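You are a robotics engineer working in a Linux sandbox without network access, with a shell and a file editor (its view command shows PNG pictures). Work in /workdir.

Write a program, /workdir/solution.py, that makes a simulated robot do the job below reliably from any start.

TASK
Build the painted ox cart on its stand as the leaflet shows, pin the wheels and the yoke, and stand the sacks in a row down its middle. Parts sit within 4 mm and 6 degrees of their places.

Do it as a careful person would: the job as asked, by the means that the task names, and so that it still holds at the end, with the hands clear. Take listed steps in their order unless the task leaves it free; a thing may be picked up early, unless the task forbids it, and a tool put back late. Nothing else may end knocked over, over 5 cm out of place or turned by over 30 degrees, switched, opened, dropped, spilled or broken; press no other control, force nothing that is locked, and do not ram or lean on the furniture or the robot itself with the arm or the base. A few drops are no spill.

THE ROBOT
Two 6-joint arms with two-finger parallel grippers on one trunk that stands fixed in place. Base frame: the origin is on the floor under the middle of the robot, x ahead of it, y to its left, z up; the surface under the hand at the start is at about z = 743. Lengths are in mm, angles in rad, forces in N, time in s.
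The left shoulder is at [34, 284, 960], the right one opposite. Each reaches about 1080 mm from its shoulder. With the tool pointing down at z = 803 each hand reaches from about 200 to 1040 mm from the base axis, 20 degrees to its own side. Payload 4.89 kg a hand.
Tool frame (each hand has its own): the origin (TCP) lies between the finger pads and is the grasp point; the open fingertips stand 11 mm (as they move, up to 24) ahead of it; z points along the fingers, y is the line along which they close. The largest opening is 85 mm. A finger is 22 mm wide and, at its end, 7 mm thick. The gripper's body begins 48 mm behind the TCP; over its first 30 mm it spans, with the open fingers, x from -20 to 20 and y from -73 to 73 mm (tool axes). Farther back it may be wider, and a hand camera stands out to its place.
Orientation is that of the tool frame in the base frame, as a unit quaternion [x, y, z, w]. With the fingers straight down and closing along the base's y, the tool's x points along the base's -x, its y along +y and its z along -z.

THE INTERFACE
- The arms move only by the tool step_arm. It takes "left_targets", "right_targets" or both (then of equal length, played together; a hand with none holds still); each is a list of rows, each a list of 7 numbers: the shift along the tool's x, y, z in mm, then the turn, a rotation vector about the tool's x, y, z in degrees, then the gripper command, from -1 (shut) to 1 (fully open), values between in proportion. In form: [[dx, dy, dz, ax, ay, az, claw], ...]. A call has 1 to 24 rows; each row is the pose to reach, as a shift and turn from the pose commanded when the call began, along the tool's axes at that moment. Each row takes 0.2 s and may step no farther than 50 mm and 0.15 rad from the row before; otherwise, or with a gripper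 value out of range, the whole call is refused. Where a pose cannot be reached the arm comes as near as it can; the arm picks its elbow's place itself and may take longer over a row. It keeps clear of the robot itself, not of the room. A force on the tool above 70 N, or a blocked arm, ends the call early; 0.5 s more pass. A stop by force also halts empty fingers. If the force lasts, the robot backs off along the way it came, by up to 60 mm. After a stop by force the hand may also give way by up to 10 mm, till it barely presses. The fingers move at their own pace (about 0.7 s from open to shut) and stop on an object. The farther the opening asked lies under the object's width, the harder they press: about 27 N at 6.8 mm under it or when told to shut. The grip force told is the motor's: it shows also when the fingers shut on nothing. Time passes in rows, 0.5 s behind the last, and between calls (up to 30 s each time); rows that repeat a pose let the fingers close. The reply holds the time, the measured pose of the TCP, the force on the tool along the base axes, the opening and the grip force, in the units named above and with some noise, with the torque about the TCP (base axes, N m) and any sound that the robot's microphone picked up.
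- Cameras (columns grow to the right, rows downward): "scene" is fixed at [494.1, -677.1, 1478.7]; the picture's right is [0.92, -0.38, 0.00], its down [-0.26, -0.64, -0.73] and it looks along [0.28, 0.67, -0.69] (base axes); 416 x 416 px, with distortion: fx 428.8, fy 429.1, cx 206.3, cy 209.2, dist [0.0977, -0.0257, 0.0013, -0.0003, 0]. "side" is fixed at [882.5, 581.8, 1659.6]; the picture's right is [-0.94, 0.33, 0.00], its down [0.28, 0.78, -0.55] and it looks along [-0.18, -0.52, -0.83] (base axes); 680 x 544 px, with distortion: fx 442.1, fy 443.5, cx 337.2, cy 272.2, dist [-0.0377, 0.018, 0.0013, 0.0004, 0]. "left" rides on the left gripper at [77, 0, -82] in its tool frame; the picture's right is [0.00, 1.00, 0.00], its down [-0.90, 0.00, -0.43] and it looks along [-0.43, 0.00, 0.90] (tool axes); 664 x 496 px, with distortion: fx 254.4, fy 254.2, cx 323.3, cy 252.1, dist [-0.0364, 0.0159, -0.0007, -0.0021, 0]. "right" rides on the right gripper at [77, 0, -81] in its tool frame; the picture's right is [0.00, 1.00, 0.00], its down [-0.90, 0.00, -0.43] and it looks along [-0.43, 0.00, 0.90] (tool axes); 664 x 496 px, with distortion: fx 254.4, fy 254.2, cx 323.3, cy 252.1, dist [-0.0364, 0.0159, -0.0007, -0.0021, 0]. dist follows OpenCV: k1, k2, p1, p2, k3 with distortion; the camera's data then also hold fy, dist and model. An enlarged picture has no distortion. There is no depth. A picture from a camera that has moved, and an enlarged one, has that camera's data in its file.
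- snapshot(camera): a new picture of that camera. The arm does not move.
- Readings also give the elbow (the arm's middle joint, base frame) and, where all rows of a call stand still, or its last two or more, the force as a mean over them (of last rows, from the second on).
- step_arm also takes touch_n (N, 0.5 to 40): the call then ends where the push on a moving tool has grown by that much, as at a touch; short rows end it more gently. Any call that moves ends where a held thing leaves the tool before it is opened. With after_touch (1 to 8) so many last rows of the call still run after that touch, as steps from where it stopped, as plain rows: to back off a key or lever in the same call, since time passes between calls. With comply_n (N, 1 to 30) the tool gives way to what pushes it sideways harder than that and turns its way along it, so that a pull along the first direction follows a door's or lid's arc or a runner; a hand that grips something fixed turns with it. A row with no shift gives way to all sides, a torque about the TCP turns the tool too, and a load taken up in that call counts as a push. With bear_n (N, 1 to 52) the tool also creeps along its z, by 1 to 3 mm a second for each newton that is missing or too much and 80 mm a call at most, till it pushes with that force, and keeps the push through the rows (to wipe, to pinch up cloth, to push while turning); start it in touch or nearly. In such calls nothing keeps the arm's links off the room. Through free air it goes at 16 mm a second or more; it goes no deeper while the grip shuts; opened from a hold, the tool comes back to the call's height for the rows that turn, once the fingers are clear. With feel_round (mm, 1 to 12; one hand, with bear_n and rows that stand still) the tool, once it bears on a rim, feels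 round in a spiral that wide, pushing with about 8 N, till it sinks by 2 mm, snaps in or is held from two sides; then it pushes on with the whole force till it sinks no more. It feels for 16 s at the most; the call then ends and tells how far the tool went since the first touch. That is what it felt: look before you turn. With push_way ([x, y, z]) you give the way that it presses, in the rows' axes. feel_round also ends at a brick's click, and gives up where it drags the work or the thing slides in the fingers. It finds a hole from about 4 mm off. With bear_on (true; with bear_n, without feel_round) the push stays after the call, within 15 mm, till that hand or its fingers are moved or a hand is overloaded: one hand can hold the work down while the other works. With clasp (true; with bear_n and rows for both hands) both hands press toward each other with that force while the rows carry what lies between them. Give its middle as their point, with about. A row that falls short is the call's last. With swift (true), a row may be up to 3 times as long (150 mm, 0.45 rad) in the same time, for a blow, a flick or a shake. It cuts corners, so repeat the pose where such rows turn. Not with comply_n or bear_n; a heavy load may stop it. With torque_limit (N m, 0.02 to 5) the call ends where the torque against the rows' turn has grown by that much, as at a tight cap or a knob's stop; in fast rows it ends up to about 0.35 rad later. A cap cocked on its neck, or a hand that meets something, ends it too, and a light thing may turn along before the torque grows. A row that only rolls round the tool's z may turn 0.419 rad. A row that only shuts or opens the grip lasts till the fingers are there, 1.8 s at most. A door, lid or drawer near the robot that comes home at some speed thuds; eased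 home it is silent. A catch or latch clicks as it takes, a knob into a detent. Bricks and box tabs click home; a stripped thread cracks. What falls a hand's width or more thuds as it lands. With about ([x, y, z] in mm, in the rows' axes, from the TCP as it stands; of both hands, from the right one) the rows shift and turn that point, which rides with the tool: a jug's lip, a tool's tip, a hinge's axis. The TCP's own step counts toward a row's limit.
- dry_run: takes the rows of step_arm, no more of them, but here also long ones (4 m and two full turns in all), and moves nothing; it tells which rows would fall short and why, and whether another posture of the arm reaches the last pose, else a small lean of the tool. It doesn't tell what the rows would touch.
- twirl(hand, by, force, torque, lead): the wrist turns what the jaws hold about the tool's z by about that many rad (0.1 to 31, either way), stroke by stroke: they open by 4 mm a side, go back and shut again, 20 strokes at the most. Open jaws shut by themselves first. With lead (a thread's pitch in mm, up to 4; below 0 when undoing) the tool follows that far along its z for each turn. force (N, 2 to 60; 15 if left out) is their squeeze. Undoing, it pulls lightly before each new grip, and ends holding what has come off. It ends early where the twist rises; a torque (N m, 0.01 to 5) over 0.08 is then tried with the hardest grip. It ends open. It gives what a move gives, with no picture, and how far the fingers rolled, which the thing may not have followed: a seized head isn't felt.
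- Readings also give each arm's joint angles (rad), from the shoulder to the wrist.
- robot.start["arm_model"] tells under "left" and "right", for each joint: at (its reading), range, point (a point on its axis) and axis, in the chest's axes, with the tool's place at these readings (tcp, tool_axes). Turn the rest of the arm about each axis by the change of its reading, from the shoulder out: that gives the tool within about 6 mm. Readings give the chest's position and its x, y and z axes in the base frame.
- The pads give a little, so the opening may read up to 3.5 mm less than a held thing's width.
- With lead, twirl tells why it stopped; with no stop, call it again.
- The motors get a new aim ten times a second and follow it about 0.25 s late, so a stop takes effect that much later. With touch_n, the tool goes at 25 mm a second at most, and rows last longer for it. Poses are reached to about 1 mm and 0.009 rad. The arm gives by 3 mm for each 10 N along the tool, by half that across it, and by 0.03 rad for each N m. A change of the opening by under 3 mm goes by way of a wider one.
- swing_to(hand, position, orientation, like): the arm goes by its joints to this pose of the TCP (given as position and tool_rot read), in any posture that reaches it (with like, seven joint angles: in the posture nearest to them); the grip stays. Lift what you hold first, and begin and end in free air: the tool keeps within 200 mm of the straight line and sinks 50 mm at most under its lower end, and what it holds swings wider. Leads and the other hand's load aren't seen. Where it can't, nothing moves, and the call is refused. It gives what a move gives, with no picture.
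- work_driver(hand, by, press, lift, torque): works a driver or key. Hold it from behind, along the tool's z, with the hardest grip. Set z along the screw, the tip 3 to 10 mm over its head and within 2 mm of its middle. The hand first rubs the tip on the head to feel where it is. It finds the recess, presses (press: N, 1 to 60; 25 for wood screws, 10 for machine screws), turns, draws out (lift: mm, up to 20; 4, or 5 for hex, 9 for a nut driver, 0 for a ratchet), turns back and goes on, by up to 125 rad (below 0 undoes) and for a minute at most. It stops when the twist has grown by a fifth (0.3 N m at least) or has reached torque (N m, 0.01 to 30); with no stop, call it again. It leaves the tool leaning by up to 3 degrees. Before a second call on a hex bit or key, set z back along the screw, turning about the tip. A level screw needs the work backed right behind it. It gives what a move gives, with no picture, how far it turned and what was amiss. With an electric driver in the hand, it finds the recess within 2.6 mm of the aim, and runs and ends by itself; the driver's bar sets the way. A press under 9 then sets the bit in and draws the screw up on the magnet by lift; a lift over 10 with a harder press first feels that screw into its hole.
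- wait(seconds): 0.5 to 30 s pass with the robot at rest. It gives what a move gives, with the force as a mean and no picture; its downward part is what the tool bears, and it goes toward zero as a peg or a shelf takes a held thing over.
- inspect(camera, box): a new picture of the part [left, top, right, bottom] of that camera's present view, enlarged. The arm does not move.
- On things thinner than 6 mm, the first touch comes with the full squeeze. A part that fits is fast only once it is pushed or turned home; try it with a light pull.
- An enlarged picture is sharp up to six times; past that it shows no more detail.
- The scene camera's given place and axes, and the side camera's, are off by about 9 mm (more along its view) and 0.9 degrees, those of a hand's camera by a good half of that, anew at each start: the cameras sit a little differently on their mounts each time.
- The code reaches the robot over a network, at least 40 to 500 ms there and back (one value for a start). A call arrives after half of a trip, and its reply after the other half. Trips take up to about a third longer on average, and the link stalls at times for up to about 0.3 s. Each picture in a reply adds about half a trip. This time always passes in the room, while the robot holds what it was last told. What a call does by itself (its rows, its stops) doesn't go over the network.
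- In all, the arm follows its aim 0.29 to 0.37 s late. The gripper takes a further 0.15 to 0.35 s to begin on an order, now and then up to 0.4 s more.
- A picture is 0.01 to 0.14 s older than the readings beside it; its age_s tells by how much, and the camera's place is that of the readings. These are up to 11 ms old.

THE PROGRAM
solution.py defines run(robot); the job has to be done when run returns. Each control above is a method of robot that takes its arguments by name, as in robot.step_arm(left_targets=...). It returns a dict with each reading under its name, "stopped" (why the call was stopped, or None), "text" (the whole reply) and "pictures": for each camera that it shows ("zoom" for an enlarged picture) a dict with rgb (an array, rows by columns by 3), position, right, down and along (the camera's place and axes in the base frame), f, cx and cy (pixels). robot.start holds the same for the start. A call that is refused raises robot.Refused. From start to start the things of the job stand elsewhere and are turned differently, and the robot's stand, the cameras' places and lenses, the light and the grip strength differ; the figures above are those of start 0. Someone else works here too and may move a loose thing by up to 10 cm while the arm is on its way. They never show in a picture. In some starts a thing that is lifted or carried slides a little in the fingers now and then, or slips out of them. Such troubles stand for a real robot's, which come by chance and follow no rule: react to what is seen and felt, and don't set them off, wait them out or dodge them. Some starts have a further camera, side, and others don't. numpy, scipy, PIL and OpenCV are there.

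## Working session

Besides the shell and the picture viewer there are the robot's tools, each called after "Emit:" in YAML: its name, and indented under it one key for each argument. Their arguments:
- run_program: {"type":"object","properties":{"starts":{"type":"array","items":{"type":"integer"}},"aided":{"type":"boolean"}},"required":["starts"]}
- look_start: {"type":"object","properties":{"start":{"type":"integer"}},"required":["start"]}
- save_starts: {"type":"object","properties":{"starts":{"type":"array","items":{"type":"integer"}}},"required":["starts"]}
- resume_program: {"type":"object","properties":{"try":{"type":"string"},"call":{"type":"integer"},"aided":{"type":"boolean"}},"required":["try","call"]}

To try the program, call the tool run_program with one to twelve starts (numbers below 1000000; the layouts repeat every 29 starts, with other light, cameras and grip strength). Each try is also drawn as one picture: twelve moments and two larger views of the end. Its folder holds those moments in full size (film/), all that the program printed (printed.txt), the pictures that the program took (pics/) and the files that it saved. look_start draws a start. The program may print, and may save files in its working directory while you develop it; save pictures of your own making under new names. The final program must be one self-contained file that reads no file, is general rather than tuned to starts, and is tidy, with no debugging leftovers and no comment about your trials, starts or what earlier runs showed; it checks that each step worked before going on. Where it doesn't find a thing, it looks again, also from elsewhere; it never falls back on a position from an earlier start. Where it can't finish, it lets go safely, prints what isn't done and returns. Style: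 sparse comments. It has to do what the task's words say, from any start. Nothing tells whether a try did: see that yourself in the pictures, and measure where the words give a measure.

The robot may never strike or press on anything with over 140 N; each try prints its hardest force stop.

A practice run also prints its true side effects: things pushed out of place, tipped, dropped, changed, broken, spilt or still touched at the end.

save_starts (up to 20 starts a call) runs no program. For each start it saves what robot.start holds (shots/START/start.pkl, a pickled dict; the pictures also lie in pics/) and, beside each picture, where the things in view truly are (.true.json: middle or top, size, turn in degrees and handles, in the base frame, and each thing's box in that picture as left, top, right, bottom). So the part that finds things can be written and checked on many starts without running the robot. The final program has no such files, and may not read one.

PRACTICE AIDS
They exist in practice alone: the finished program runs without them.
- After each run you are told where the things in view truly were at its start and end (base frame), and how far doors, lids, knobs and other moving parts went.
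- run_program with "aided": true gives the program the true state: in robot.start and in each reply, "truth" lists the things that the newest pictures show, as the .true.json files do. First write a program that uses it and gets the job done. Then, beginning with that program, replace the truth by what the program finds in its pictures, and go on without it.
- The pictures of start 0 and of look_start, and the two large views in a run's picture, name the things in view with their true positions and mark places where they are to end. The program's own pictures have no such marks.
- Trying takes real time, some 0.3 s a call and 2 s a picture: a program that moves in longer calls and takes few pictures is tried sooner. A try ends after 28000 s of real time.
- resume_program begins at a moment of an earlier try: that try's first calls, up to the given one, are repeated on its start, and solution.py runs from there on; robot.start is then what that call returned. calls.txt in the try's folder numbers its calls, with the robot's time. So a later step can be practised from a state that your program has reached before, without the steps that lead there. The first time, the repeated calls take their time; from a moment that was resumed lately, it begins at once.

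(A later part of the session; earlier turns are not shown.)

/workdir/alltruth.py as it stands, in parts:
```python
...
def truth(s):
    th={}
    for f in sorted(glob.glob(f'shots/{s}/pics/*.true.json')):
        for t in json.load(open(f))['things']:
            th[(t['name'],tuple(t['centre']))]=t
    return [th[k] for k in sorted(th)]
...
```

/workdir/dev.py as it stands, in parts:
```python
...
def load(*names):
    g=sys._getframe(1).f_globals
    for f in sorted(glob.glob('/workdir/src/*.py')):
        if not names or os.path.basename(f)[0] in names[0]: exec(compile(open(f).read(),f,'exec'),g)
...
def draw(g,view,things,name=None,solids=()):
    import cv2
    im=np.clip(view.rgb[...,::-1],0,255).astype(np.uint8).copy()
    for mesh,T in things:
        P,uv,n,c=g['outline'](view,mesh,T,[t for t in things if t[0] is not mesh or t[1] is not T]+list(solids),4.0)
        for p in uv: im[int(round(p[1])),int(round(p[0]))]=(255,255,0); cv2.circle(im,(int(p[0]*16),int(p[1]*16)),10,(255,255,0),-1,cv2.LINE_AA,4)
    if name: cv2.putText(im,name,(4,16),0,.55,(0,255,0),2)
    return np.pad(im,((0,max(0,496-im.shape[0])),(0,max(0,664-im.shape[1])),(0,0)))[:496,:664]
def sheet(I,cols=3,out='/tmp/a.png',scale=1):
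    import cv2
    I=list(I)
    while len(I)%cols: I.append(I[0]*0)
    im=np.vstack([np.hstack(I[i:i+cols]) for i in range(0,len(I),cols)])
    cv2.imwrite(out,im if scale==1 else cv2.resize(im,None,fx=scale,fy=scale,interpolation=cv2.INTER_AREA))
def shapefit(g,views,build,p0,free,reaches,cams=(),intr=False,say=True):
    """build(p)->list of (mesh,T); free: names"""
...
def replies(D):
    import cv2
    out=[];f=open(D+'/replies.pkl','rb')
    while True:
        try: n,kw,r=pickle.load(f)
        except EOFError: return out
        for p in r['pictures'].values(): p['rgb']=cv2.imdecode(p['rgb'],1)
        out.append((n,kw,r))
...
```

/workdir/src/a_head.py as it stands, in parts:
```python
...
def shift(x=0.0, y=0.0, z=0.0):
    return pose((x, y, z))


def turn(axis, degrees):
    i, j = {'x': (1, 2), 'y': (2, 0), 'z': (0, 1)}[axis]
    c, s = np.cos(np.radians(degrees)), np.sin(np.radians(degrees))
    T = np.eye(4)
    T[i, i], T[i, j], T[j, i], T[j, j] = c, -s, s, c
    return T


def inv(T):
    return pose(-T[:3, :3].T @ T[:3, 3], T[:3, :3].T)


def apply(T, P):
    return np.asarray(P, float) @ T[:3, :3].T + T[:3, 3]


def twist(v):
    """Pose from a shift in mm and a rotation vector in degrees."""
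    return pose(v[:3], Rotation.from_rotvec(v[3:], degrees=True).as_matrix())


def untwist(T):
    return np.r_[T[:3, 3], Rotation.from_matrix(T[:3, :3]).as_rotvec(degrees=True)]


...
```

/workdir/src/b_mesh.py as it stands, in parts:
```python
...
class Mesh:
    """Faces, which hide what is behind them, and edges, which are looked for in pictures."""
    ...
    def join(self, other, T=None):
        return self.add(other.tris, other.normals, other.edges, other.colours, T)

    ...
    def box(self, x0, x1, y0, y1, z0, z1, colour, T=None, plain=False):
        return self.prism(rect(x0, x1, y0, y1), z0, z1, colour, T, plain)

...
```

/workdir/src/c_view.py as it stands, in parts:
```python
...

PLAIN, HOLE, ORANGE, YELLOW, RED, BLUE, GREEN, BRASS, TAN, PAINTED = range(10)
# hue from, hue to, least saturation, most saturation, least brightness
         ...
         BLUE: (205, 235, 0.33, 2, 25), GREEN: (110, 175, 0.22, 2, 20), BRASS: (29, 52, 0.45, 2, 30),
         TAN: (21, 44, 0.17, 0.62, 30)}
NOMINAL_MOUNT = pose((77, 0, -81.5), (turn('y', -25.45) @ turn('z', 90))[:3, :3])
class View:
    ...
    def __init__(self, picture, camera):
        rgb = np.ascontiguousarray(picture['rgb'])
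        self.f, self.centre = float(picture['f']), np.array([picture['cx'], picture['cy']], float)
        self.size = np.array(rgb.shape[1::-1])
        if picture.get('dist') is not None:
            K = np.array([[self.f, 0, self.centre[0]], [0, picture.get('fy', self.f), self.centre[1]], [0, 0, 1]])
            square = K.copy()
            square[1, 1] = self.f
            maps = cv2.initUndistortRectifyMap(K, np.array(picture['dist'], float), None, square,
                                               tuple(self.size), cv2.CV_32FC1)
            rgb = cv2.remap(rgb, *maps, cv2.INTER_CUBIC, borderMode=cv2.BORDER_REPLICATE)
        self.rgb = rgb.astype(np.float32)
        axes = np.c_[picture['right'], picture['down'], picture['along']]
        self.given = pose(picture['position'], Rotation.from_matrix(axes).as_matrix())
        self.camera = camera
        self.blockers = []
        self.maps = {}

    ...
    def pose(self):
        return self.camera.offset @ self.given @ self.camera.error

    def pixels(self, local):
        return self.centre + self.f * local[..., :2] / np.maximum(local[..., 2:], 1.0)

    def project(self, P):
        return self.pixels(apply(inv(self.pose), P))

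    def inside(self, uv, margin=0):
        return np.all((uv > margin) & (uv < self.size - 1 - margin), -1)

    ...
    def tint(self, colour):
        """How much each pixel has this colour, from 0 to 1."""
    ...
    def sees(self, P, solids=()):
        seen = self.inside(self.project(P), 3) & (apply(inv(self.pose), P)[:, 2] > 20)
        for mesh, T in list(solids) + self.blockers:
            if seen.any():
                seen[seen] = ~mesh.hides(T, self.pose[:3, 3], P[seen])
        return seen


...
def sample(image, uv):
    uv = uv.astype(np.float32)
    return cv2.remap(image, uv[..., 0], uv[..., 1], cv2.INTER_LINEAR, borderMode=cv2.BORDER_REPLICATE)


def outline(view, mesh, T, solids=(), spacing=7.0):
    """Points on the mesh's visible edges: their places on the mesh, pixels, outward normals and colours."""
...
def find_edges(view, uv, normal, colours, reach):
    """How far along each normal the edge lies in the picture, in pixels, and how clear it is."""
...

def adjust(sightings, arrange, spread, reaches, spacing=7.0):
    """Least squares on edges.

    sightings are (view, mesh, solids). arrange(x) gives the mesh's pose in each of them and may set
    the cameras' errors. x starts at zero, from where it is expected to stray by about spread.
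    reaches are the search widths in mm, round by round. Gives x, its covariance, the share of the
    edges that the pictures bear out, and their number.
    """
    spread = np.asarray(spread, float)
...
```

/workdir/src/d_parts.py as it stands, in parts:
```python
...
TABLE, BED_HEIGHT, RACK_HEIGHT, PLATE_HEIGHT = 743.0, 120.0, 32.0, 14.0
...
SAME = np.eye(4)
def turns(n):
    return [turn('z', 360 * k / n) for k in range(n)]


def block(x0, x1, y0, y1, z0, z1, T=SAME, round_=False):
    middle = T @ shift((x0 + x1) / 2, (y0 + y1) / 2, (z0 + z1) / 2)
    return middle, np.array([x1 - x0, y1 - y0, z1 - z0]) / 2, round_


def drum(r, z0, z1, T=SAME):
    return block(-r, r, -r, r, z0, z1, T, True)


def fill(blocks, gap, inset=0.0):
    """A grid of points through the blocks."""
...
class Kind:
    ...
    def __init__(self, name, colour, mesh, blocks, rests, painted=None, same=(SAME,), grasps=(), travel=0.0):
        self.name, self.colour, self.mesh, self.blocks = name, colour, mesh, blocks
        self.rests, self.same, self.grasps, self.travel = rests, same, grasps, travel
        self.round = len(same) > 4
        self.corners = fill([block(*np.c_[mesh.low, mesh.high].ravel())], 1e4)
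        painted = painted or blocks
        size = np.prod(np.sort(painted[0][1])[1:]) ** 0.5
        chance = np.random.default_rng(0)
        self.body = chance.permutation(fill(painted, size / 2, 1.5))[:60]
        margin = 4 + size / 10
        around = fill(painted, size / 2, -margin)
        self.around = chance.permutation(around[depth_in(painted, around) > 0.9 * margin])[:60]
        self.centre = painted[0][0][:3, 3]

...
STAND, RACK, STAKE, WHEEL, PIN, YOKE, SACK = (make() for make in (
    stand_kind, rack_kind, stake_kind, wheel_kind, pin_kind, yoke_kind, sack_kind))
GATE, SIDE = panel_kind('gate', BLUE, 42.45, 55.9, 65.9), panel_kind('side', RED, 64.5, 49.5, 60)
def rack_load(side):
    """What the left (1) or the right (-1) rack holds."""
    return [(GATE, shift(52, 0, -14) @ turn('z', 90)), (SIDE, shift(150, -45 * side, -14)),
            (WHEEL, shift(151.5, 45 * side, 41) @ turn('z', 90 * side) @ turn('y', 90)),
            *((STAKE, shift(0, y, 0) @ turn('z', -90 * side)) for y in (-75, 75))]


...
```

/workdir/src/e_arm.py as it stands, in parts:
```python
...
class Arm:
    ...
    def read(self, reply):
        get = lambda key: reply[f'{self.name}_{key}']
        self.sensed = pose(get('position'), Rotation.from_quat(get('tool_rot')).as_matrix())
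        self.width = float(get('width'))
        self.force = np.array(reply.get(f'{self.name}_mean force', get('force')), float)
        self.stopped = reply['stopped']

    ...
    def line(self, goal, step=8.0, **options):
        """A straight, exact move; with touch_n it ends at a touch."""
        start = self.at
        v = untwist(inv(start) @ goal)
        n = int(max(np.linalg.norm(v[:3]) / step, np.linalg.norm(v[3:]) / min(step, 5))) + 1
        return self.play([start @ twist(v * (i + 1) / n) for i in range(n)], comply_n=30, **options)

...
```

```bash
cd /workdir && ./py - <<'E'
p='/workdir/src/c_view.py';s=open(p).read()
s=s[:s.index('def adjust(')]
s=s.replace("""        self.blockers = []
""","""        self.shake = np.eye(4)
        self.blockers = []
""").replace("self.given @ self.camera.error","self.given @ self.camera.error @ self.shake")
open(p,'w').write(s)
E
cat > src/f_seek.py <<'E'
# ---------------------------------------------------------------- finding things

class Thing:
    """A thing at a pose relative to its parent: the room (None), another thing or an arm."""

    def __init__(self, kind, local=SAME, parent=None):
        self.kind, self.local, self.parent = kind, local, parent

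    @property
    def at(self):
        return self.local if self.parent is None else self.parent.at @ self.local

    @property
    def centre(self):
        return apply(self.at, self.kind.centre)

    def hand_to(self, parent):
        self.local, self.parent = (self.at if parent is None else inv(parent.at) @ self.at), parent

    def blocks(self):
        at = self.at
        return [(at @ T, half, round_) for T, half, round_ in self.kind.blocks]

    def play(self, spread, pivot=None):
        """An unknown for fit: the thing may shift and turn along its parent's axes by about spread."""
        start = self.local
        frame = pose(apply(start, self.kind.centre if pivot is None else pivot))
        return lambda x: setattr(self, 'local', frame @ twist(x) @ inv(frame) @ start), spread


def slack(owner, name, spread):
    """An unknown for fit: the pose owner.name may be off by about spread."""
    start = getattr(owner, name)
    return lambda x: setattr(owner, name, start @ twist(x)), spread


def fit(views, things, unknowns, others, reaches, spacing=7.0):
    """Sets the unknowns so that the things' edges meet those in the pictures.

    reaches are the search widths in mm, round by round. Gives for each thing the share of its
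    edges that the pictures bear out.
    """
    spread = np.concatenate([np.asarray(s, float) for _, s in unknowns])
    x = np.zeros(len(spread))

    def across(k=None, nudge=0.0):
        for i in range(len(unknowns)) if k is None else [k // 6]:
            unknowns[i][0]((x + nudge * (np.arange(len(x)) == k))[6 * i:6 * i + 6])
        cameras = {view: inv(view.pose) for view in views}
        poses = {thing: thing.at for thing in things}
        return np.concatenate([(view.pixels(apply(cameras[view] @ poses[thing], P)) * n).sum(1)
                               for view, thing, P, n in found])

    for reach_mm in reaches:
        found, goal, clear, width, owner = [], [], [], [], []
        solids = {thing: (thing.kind.mesh, thing.at) for thing in [*things, *others]}
        for view, (k, thing) in itertools.product(views, enumerate(things)):
            rest = [solid for other, solid in solids.items() if other is not thing]
            P, uv, normal, colours = outline(view, *solids[thing], rest, spacing)
            if len(P):
                scale = view.f / np.median(apply(inv(view.pose) @ thing.at, P)[:, 2])
                reach = float(np.clip(reach_mm * scale, 1.3, 60))
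                offset, response = find_edges(view, uv, normal, colours, reach)
                found.append((view, thing, P, normal))
                goal.append((uv * normal).sum(1) + offset)
                clear.append(response)
                width.append(np.full(len(P), reach))
                owner.append(np.full(len(P), k))
        if not found:
            return [0.0] * len(things)
        goal, clear, width, owner = map(np.concatenate, (goal, clear, width, owner))
        now = across()
        J = np.zeros((len(now), len(x)))
        for k in range(len(x)):
            J[:, k] = (across(k, 0.01) - now) / 0.01
            unknowns[k // 6][0](x[k - k % 6:k - k % 6 + 6])
        for narrow in (1e3, 1.0, 0.7, 0.5, 0.4, 0.4):
            miss = goal - now - (0 if narrow > 1 else J @ dx)
            weight = clear / (1 + (miss / (min(narrow, 1.5) * width)) ** 2) ** 2 / np.maximum(width, 2.0) ** 2
            dx = np.linalg.solve(J.T @ (weight[:, None] * J) + np.diag(spread ** -2),
                                 J.T @ (weight * (goal - now)) - x / spread ** 2)
        x += dx
        across()
    met = (np.abs(goal - now - J @ dx) < 0.7 * width) * np.minimum(clear / 0.25, 1)
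    return [met[owner == k].sum() / ((owner == k).sum() + 3) for k in range(len(things))]


def render(view, solids):
    """Depth and index of the nearest solid, at every second pixel."""
    shape = tuple((view.size[::-1] + 1) // 2)
    nearness, index = np.zeros(shape, np.float32), np.full(shape, -1)
    for k, (mesh, T) in enumerate(solids):
        T = inv(view.pose) @ T
        tris, normals = apply(T, mesh.tris), mesh.normals @ T[:3, :3].T
        height = (tris[:, 0] * normals).sum(1)
        corners = view.pixels(tris) / 2
        low = np.maximum(np.floor(corners.min(1)), 0).astype(int)
        high = np.minimum(np.ceil(corners.max(1)) + 1, shape[::-1]).astype(int)
        for i in np.flatnonzero((height < -0.1) & (tris[..., 2].min(1) > 5) & (high > low).all(1)):
            (u0, v0), (u1, v1) = low[i], high[i]
            mask = np.zeros((v1 - v0, u1 - u0), np.uint8)
            cv2.fillConvexPoly(mask, ((corners[i] - low[i]) * 8).astype(np.int32), 1, shift=3)
            a, b, c = normals[i] / height[i]
            plane = (a * (2 * np.arange(u0, u1) - view.centre[0]) / view.f + c
                     + b * (2 * np.arange(v0, v1)[:, None] - view.centre[1]) / view.f)
            plane = np.clip(plane, 1 / tris[i, :, 2].max(), 1 / tris[i, :, 2].min())
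            closer = (mask > 0) & (plane > nearness[v0:v1, u0:u1])
            nearness[v0:v1, u0:u1][closer] = plane[closer]
            index[v0:v1, u0:u1][closer] = k
    return 1 / np.maximum(nearness, 1e-5), index


class Evidence:
    """Where several pictures agree on a colour that the known things don't account for."""

    def __init__(self, views, known):
        self.views, self.known, self.ranges = views, known, {}
        self.renders = [render(v, [(t.kind.mesh, t.at) for t in known] + v.blockers) for v in views]

    def open_range(self, colour):
        """For each picture, how far each pixel tells about this colour."""
        if colour not in self.ranges:
            alike = [k for k, t in enumerate(self.known) if t.kind.colour in (colour, PAINTED, PAPER, RED, BLUE)
                     or {t.kind.colour, colour} in ({YELLOW, BRASS}, {YELLOW, TAN}, {BRASS, TAN}, {ORANGE, RED}, {ORANGE, PAINTED})
                     and t.kind is not RACK]
            self.ranges[colour] = [depth * ~ndimage.binary_dilation(np.isin(index, alike)) for depth, index in self.renders]
        return self.ranges[colour]

    def level(self, colour, P):
        total, count = np.zeros(P.shape[:-1], np.float32), np.zeros(P.shape[:-1], np.float32)
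        for view, far in zip(self.views, self.open_range(colour)):
            local = apply(inv(view.pose), P)
            uv = view.pixels(local)
            u, v = np.moveaxis(np.clip(uv + 0.5, 0, view.size - 1).astype(int), -1, 0)
            told = view.inside(uv) & (local[..., 2] > 20) & (far[v // 2, u // 2] > local[..., 2] - 4)
            total += told * np.log(0.15 + 0.85 * view.tint(colour)[v, u])
            count += told
        mean = (np.exp(total / np.maximum(count, 1)) - 0.15) / 0.85
        return mean * np.minimum(count / min(len(self.views), 2.5), 1)

    def seeds(self, kind, low, high, count):
        """The likeliest places of the kind's centre within a box."""
        gap = max(kind.size / 3, 4.0)
        P = np.stack(np.meshgrid(*(np.arange(a, b + gap, gap) for a, b in zip(low, high)), indexing='ij'), -1)
        level = ndimage.gaussian_filter(self.level(kind.colour, P), 0.6 * kind.size / gap, mode='constant')
        peaks = (level == ndimage.maximum_filter(level, int(4 * kind.size / gap) | 1)) & (level > 0.01)
        return P[peaks][np.argsort(-level[peaks])[:count]]

    def score(self, members, poses):
        """How well the (kind, pose) members, put at each of the poses, match."""
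        total = 0
        for kind, T in members:
            P = apply(T, np.r_[kind.body, kind.around]) @ poses[:, :3, :3].swapaxes(1, 2) + poses[:, None, :3, 3]
            level = self.level(kind.colour, P)
            total += level[:, :len(kind.body)].mean(1) - 0.5 * level[:, len(kind.body):].mean(1)
        return total / len(members)

    def climb(self, members, T, spread, pivot):
        """The best pose near T, shifted and turned along the room's axes by up to about spread."""
        chance = np.random.default_rng(0)
        for scale in (1.0, 0.7, 0.5, 0.35, 0.2):
            x = chance.normal(size=(60, 6)) * spread * scale
            x[0] = 0
            poses = np.tile(SAME, (len(x), 1, 1))
            poses[:, :3, :3] = Rotation.from_rotvec(x[:, 3:], degrees=True).as_matrix() @ T[:3, :3]
            poses[:, :3, 3] = apply(T, pivot) + x[:, :3] - poses[:, :3, :3] @ pivot
            scores = self.score(members, poses)
            T = poses[scores.argmax()]
        return scores.max(), T

    def resting(self, members, rest, seed, level, count=2):
        """Poses (score, pose) of members that rest on a level with the first one's centre near seed."""
        kind, T = members[0]
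        pivot = apply(T, kind.centre)
        upright = len(members) == 1 and kind.round and abs(rest[2, 2]) > 0.999
        poses = np.array([yaw @ rest for yaw in turns(1 if upright else 24)])
        poses[:, :2, 3] = seed[:2] - (poses[:, :3, :3] @ pivot)[:, :2]
        poses[:, 2, 3] += level
        scores = self.score(members, poses)
        peaks = np.flatnonzero((scores >= np.roll(scores, 1)) & (scores >= np.roll(scores, -1)))
        spread = np.array([0.4 * kind.size + 2, 0.4 * kind.size + 2, 0, 0, 0, 10])
        return [self.climb(members, poses[i], spread, pivot) for i in peaks[np.argsort(-scores[peaks])[:count]]]


E
./py - <<'E'
p='/workdir/src/d_parts.py';s=open(p).read()
s=s.replace("        size = np.prod(np.sort(painted[0][1])[1:]) ** 0.5\n","        self.size = size = np.prod(painted[0][1]) ** (1 / 3)\n")
open(p,'w').write(s)
p='/workdir/src/c_view.py';s=open(p).read()
s=s.replace("TAN, PAINTED = range(10)","TAN, PAINTED, PAPER = range(11)").replace("TAN: (21, 44, 0.17, 0.62, 30)}","TAN: (21, 44, 0.17, 0.62, 30), PAPER: (20, 60, 0.08, 0.4, 70)}")
open(p,'w').write(s)
E
cat >> dev.py <<'E'
def survey_views(D,g):
    L=replies(D)
    class R: start=L[0][2]
    A={h:g['Arm'](R,h) for h in('left','right')};V=[]
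    for n,kw,r in L[1:]:
        if n=='step_arm':
            for a in A.values(): a.read(r)
        else:
            v=g['View'](list(r['pictures'].values())[0],A[kw['camera']].camera);v.blockers=[s for a in A.values() for s in a.solids()];V.append(v)
    return A,V
E
cat > /tmp/v3.py <<'E'
from dev import *; load('abcdef'); import cv2; from alltruth import truth
g=globals();OUT={}
for s in (0,1,2,3,5,7,11,12,20,21):
    A,V=survey_views(f'runs/010_start{s}',g);t0=time.time()
    G=fill([block(560,950,-500,500,743,743)],12)
    for a in A.values():
        px=np.concatenate([sample(v.rgb,v.project(G[v.sees(G)])[None])[0] for v in V if v.camera is a.camera])
        rel=px/px.mean(1,keepdims=True).clip(1);w=np.ones(3)
        for r in (.25,.12,.06,.04): w=np.median(rel[(np.abs(rel-w).max(1)<r)&(px.mean(1)>50)],0)
        a.camera.white=np.float32(w)
    E=Evidence(V,[])
    seeds=E.seeds(STAND,(550,-300,830),(1000,300,870),2)
    sc,T=max((c for p in seeds for c in E.resting([(STAND,SAME)],STAND.rests[0],p,TABLE)),key=lambda c:c[0])
    stand=Thing(STAND,T);things=[stand];msg=f'{sc:.2f}'
    for side in (1,-1):
        mem=rack_load(side)+[(RACK,SAME)]
        seeds=E.seeds(GATE,(550,min(0,650*side),780),(1000,max(0,650*side),820),3)
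        sc,T=max((c for p in seeds for c in E.resting(mem,RACK.rests[0],p,TABLE)),key=lambda c:c[0]);msg+=f' {sc:.2f}'
        rack=Thing(RACK,T);things+=[rack]+[Thing(k,T,rack) for k,T in rack_load(side)]
    t1=time.time()
    big=[t for t in things if t.parent is None]
    sup=fit(V,things,[t.play([8,8,1,.1,.1,3]) for t in big]+[slack(a.camera,'error',[4,4,5,.6,.6,.6]) for a in A.values()],[],[10,6,4,2])
    tr=[t for t in truth(s) if t['name']=='cart stand'][0]
    print(s,msg,[a.camera.white for a in A.values()],np.array(sup),apply(stand.at,(-55,0,-60))-tr['centre'],[untwist(a.camera.error) for a in A.values()],round(t1-t0,1),round(time.time()-t1,1))
    OUT[s]=([(a.camera.error,a.camera.white) for a in A.values()],[(t.kind.name,t.at) for t in things])
pickle.dump(OUT,open('/tmp/sv.pkl','wb'))
sheet([draw(g,v,[(t.kind.mesh,t.at) for t in things]) for v in V[:6]],3,'/tmp/m9.png')
E
./py /tmp/v3.py
```

```text
0 0.52 0.24 0.34 [array([1.07, 1.01, 0.92], dtype=float32), array([1.03, 1.03, 0.95], dtype=float32)] [0.85 0.86 0.78 0.76 0.9  0.71 0.7  0.8  0.83 0.86 0.93 0.73 0.88] [-0.55 -1.51  0.04] [array([ 1.29,  0.04,  4.6 , -0.29,  0.79, -0.16]), array([-4.29,  4.56, -2.51, -0.11,  0.78,  0.02])] 1.8 1.2
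1 0.50 0.34 0.26 [array([1.03, 1.01, 0.96], dtype=float32), array([0.99, 1.02, 0.99], dtype=float32)] [0.86 0.84 0.82 0.86 0.92 0.87 0.73 0.81 0.78 0.78 0.86 0.77 0.7 ] [-1.19  0.08 -0.07] [array([ -2.22,  -0.4 , -10.38,   0.07,   0.26,   0.7 ]), array([ 6.77,  1.45,  5.42, -0.42, -0.12, -0.09])] 1.8 1.2
2 0.49 0.30 0.30 [array([1.05, 1.02, 0.93], dtype=float32), array([1.05, 1.02, 0.93], dtype=float32)] [0.86 0.77 0.81 0.78 0.92 0.74 0.76 0.81 0.81 0.83 0.9  0.72 0.77] [ 0.8   1.24 -0.15] [array([ 3.59, -0.1 , -9.78,  0.11, -0.17, -0.05]), array([-1.87,  2.41, -6.68, -0.04,  0.28,  0.49])] 2.0 1.2
3 0.42 0.36 0.31 [array([0.98, 1.02, 1.  ], dtype=float32), array([0.99, 1.01, 1.  ], dtype=float32)] [0.84 0.87 0.81 0.83 0.86 0.84 0.68 0.81 0.88 0.86 0.92 0.85 0.77] [-1.28  0.81 -0.07] [array([ 0.97,  4.64, -9.85,  0.03, -0.01, -0.51]), array([-0.53, -0.46, -2.84, -0.03, -0.26, -0.05])] 1.7 1.1
5 0.48 0.29 0.31 [array([1.03, 1.02, 0.95], dtype=float32), array([0.98, 1.04, 0.98], dtype=float32)] [0.57 0.85 0.85 0.8  0.86 0.84 0.73 0.8  0.79 0.86 0.88 0.79 0.9 ] [-12.57   0.16   0.03] [array([-6.91,  1.83,  2.71, -0.63, -0.51,  0.44]), array([ 3.62, -1.  , -1.71,  0.02,  0.1 , -0.25])] 1.7 1.2
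7 0.55 0.37 0.32 [array([1.05, 1.01, 0.94], dtype=float32), array([0.96, 1.03, 1.02], dtype=float32)] [0.83 0.87 0.81 0.74 0.89 0.8  0.81 0.79 0.78 0.7  0.87 0.73 0.75] [-0.84  1.05  0.02] [array([-0.77,  3.3 , -7.84, -0.03,  0.09,  0.08]), array([-1.11, -0.34,  4.99,  0.24,  0.17,  0.09])] 1.7 1.1
11 0.50 0.31 0.38 [array([1.01, 1.03, 0.96], dtype=float32), array([1.01, 1.02, 0.97], dtype=float32)] [0.55 0.82 0.79 0.74 0.87 0.7  0.77 0.81 0.81 0.81 0.88 0.76 0.89] [-11.87  -0.36   0.03] [array([-4.46, -0.53,  0.51, -0.04,  0.1 ,  0.16]), array([-2.97, -2.63, -8.55, -0.08, -0.04, -0.15])] 1.7 1.2
12 0.61 0.34 0.31 [array([1.02, 1.03, 0.95], dtype=float32), array([1.08, 1.01, 0.91], dtype=float32)] [0.9  0.85 0.86 0.85 0.88 0.84 0.81 0.85 0.9  0.89 0.94 0.88 0.85] [-0.06 -1.3   0.31] [array([ 1.13, -0.26, 13.59,  0.14,  0.28, -0.6 ]), array([-2.94, -4.1 ,  0.69,  0.18,  0.59,  0.25])] 1.7 1.1
20 0.59 0.37 0.33 [array([1.03, 1.01, 0.96], dtype=float32), array([1.01, 1.  , 0.98], dtype=float32)] [0.86 0.87 0.86 0.88 0.87 0.85 0.76 0.81 0.79 0.83 0.88 0.74 0.77] [ 0.03 -0.87  0.08] [array([ 2.74,  0.3 , -4.28, -0.4 ,  0.  ,  0.28]), array([ 1.12, -1.59,  2.46,  0.16, -0.07, -0.13])] 1.6 1.1
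21 0.55 0.29 0.36 [array([1.04, 1.02, 0.94], dtype=float32), array([1.  , 1.02, 0.98], dtype=float32)] [0.81 0.75 0.73 0.76 0.83 0.75 0.71 0.76 0.8  0.79 0.84 0.68 0.77] [ 0.86 -0.59  0.09] [array([ 1.09, -1.72, -1.25,  0.04,  0.51,  0.02]), array([ 1.42,  2.06, -0.97,  0.01,  0.14, -0.08])] 1.7 1.1
```

```bash
cd /workdir && cat > /tmp/v4.py <<'E'
from dev import *; load('abcdef'); import cv2
g=globals();OUT=pickle.load(open('/tmp/sv.pkl','rb'));I=[]
for s in (0,1,3,12,20,21):
    A,V=survey_views(f'runs/010_start{s}',g)
    for a,(e,w) in zip(A.values(),OUT[s][0]): a.camera.error=e;a.camera.white=w
    X,Y=np.meshgrid(np.arange(440,1340,2.),np.arange(-850,850,2.),indexing='ij');P=np.stack([X,Y,X*0+743],-1)
    st=[]
    for v in V:
        ok=v.sees(P.reshape(-1,3)[:]).reshape(X.shape) if 0 else v.inside(v.project(P))
        d,idx=render(v,v.blockers);uv=v.project(P);u=np.clip(uv/2,0,[331,247]).astype(int);ok&=idx[u[...,1],u[...,0]]<0
        im=sample(v.rgb,uv);im[~ok]=np.nan;st.append(im)
    im=np.nan_to_num(np.nanmedian(st,0))[...,::-1].clip(0,255).astype(np.uint8).copy()
    for x in range(500,1300,100): cv2.line(im,(0,(x-440)//2),(849,(x-440)//2),(0,255,0),1);cv2.putText(im,str(x),(0,(x-440)//2),0,.5,(0,255,0))
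    for y in range(-800,850,200): cv2.putText(im,'|'+str(y),((y+850)//2,440),0,.5,(0,255,0))
    I.append(im)
sheet(I,2,'/tmp/m9.png')
E
./py /tmp/v4.py 2>/dev/null
```

```text
(no output)
```

View /tmp/m9.png

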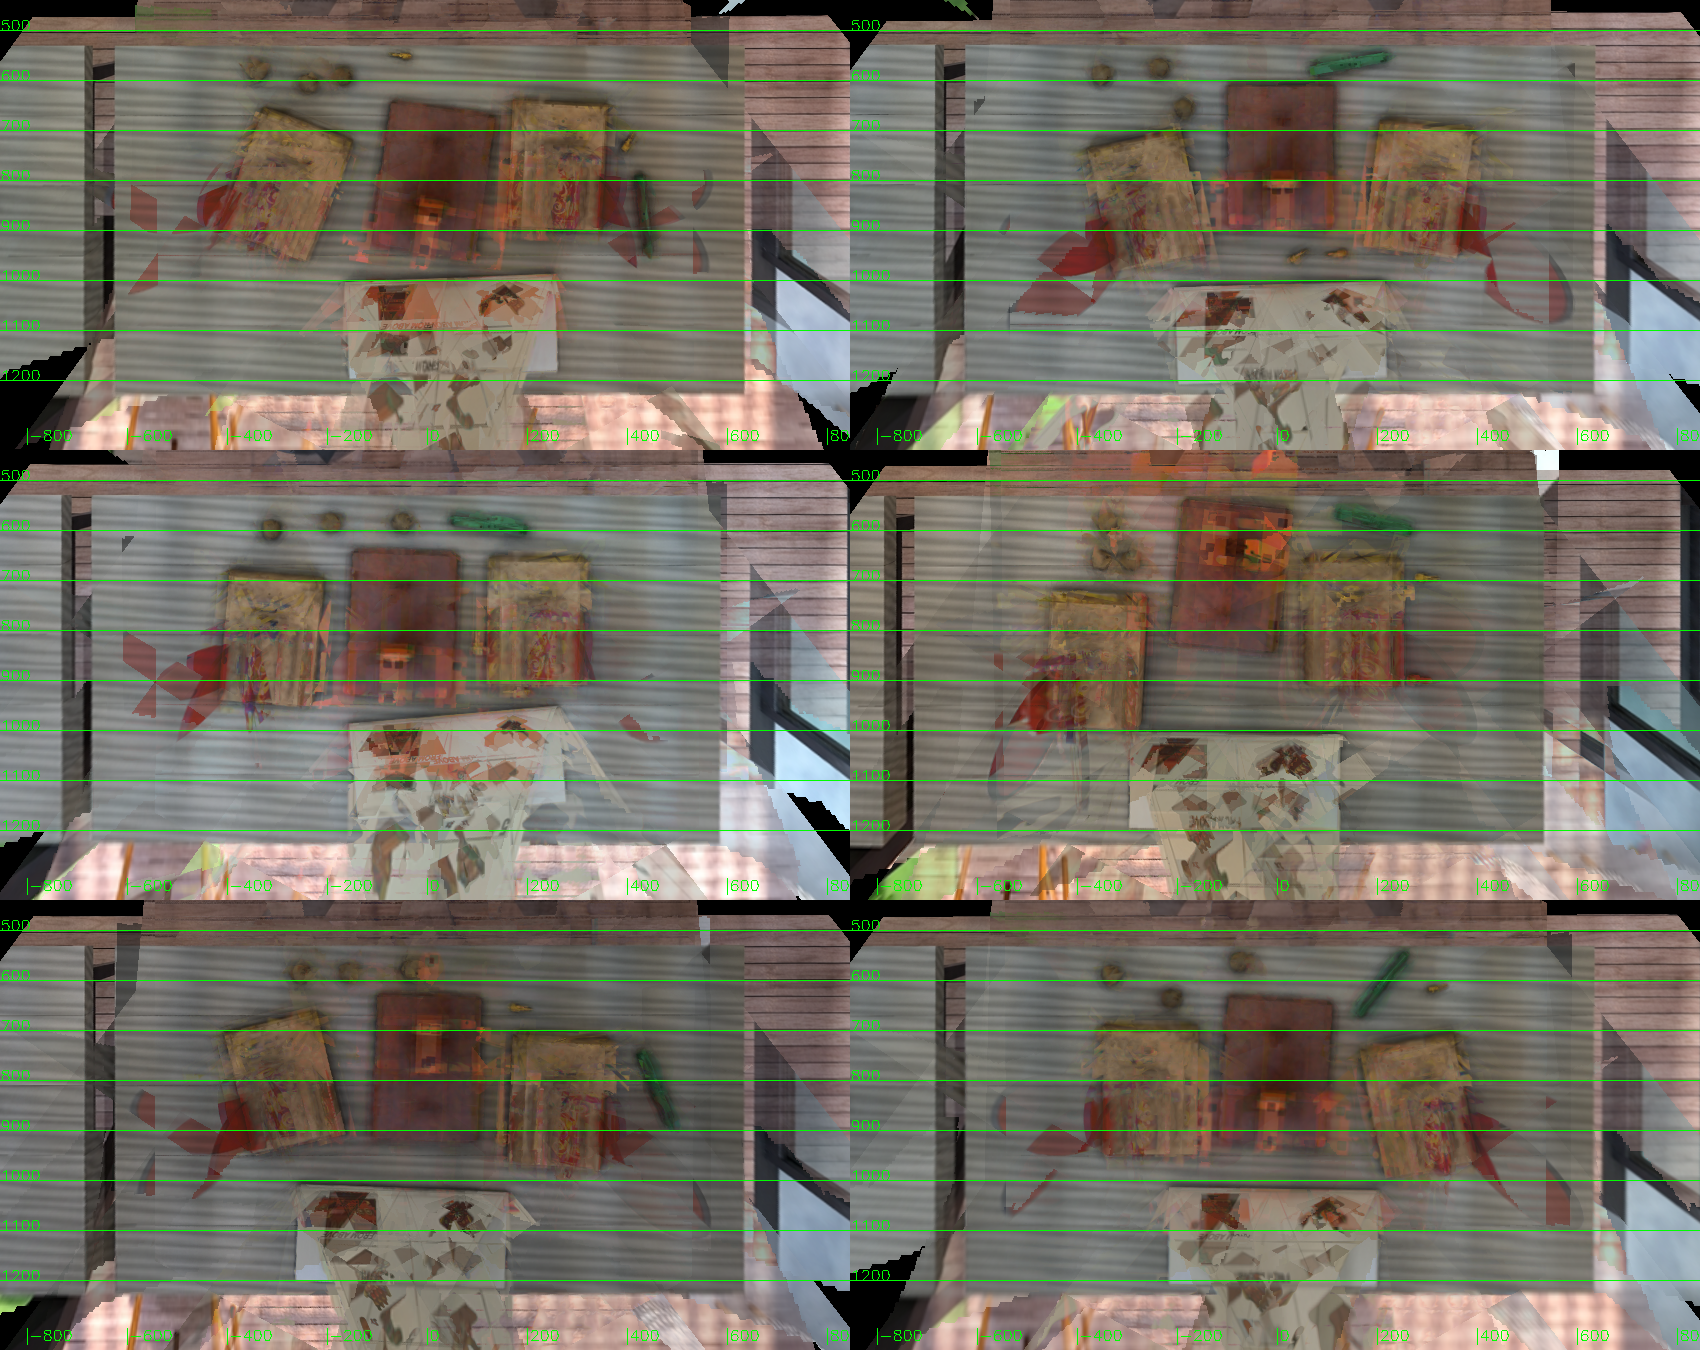

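```bash
cd /workdir && cat > /tmp/v5.py <<'E'
from dev import *; load('abcdef'); import cv2; from alltruth import truth
from types import SimpleNamespace as NS
g=globals();OUT=pickle.load(open('/tmp/sv.pkl','rb'));I=[]
K={k.name:k for k in (STAND,RACK,STAKE,GATE,SIDE,WHEEL,PIN,YOKE,SACK)}
def build(p):
    o=NS(**p)
    return [(Mesh().box(0,2,-o.w,o.w,0,o.L,PAPER,turn('y',o.lean)),shift(o.x,o.y,743)@turn('z',o.yaw))]
for s,x,y,yaw in ((0,995,48,2),(20,1015,-52,-2),(21,1017,-8,-1)):
    A,V=survey_views(f'runs/010_start{s}',g)
    for a,(e,w) in zip(A.values(),OUT[s][0]): a.camera.error=e;a.camera.white=w
    for v in V: v.blockers+=[(K[n].mesh,T) for n,T in OUT[s][1]]
    p=dict(x=x,y=y,yaw=yaw,w=210,L=297,lean=32)
    p=shapefit(g,V,build,p,list(p),[25,15,10,5,3,2])
    I+=[draw(g,V[i],build(p)) for i in(0,2)]
sheet(I,3,'/tmp/m9.png',.7)
# colour statistics
def stats(name,V,P,solids):
    out=[]
    for v in V:
        ok=v.sees(P,solids)
        if ok.any():
            v.tint(RED);uv=v.project(P[ok])[None]
            out.append(np.stack([sample(v.maps[k],uv)[0] for k in('hue','sat','value')],1))
    if out: o=np.concatenate(out);return ' '+name+' '+'/'.join('%d-%d-%d'%tuple(np.percentile(o[:,i]*m,[15,50,85])) for i,m in enumerate((1,100,1)))
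    return ''
for s in OUT:
    A,V=survey_views(f'runs/010_start{s}',g)
    for a,(e,w) in zip(A.values(),OUT[s][0]): a.camera.error=e;a.camera.white=w
    sol=[(K[n].mesh,T) for n,T in OUT[s][1]];tr=truth(s);m=str(s)
    m+=stats('table',V,fill([block(560,950,-500,500,743,743)],25),sol)
    m+=stats('rack',V,np.concatenate([apply(T,fill([block(-20,220,-90,90,0,0),block(-20,220,-95,95,-20,-10)],15)) for n,T in OUT[s][1] if n=='rack']),sol)
    m+=stats('sack',V,np.concatenate([t['centre']+fill([drum(12,-30,15)],8) for t in tr if 'sack' in t['name']]),sol)
    m+=stats('pin',V,np.concatenate([apply(pose(t['centre'])@turn('z',t['yaw']-90)@turn('y',-t['tilt']),fill([drum(2,9,17)],3))-[.5,.5,0] for t in tr if 'pin' in t['name']]),sol)
    print(m)
E
./py /tmp/v5.py
```

```text
median |res| px 0.37 [0.27, 0.15, 0.51, 0.56, 0.96, 0.07, 0.64, 1.31]
{'x': 994.44, 'y': 48.38, 'yaw': 2.15, 'w': 210.53, 'L': 278.85, 'lean': 28.75} []
median |res| px 0.52 [0.62, 0.06, 0.77, 1.16, 0.68, 0.15, 0.61, 0.64]
{'x': 1014.7, 'y': -43.62, 'yaw': -2.32, 'w': 210.0, 'L': 270.94, 'lean': 29.04} []
median |res| px 0.54 [0.77, 0.13, 0.7, 1.13, 0.58, 0.11, 0.63, 0.86]
{'x': 1016.15, 'y': -2.8, 'yaw': -0.84, 'w': 210.27, 'L': 266.96, 'lean': 28.32} []
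0 table 22-50-211/1-3-12/77-103-118 rack 25-28-31/27-34-40/83-117-140 sack 32-33-36/28-36-44/85-100-117 pin 35-39-44/40-58-82/92-114-140
1 table 20-52-215/1-3-10/77-108-125 rack 25-28-31/24-33-39/86-120-145 sack 32-34-36/27-34-43/82-102-122 pin 34-38-43/31-46-76/82-105-133
2 table 23-65-214/1-4-12/78-107-125 rack 25-29-32/23-32-38/84-119-144 sack 32-34-36/27-34-43/84-108-127 pin 28-40-44/22-37-52/80-107-134
3 table 22-50-213/1-4-13/83-116-133 rack 25-28-31/26-33-39/93-132-156 sack 30-33-36/28-32-38/93-114-131 pin 34-38-42/42-53-79/90-116-150
5 table 19-47-211/1-3-13/71-102-115 rack 24-28-31/29-35-42/81-113-136 sack 31-34-35/29-34-40/83-98-114 pin 36-38-42/46-61-81/79-102-128
7 table 19-44-214/1-3-10/76-104-119 rack 25-28-31/26-34-40/83-118-141 sack 32-34-36/28-34-43/84-100-120 pin 35-38-43/30-44-78/71-98-133
11 table 20-45-212/1-3-14/68-97-127 rack 25-28-31/28-34-41/74-110-142 sack 30-33-35/28-33-42/72-91-131 pin 36-40-45/38-51-79/69-96-127
12 table 25-48-216/1-3-10/78-98-124 rack 25-28-31/28-33-40/84-115-147 sack 31-34-36/27-35-46/78-110-133 pin 36-41-43/39-51-83/85-109-133
20 table 24-65-215/1-3-10/66-88-106 rack 25-28-30/27-34-42/70-101-126 sack 26-32-36/31-39-46/71-83-102 pin 35-40-44/39-51-76/69-97-133
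21 table 21-57-212/1-4-11/69-100-114 rack 24-28-30/24-32-38/84-111-134 sack 31-34-36/27-32-40/76-96-114 pin 35-38-41/39-68-81/84-104-129
```

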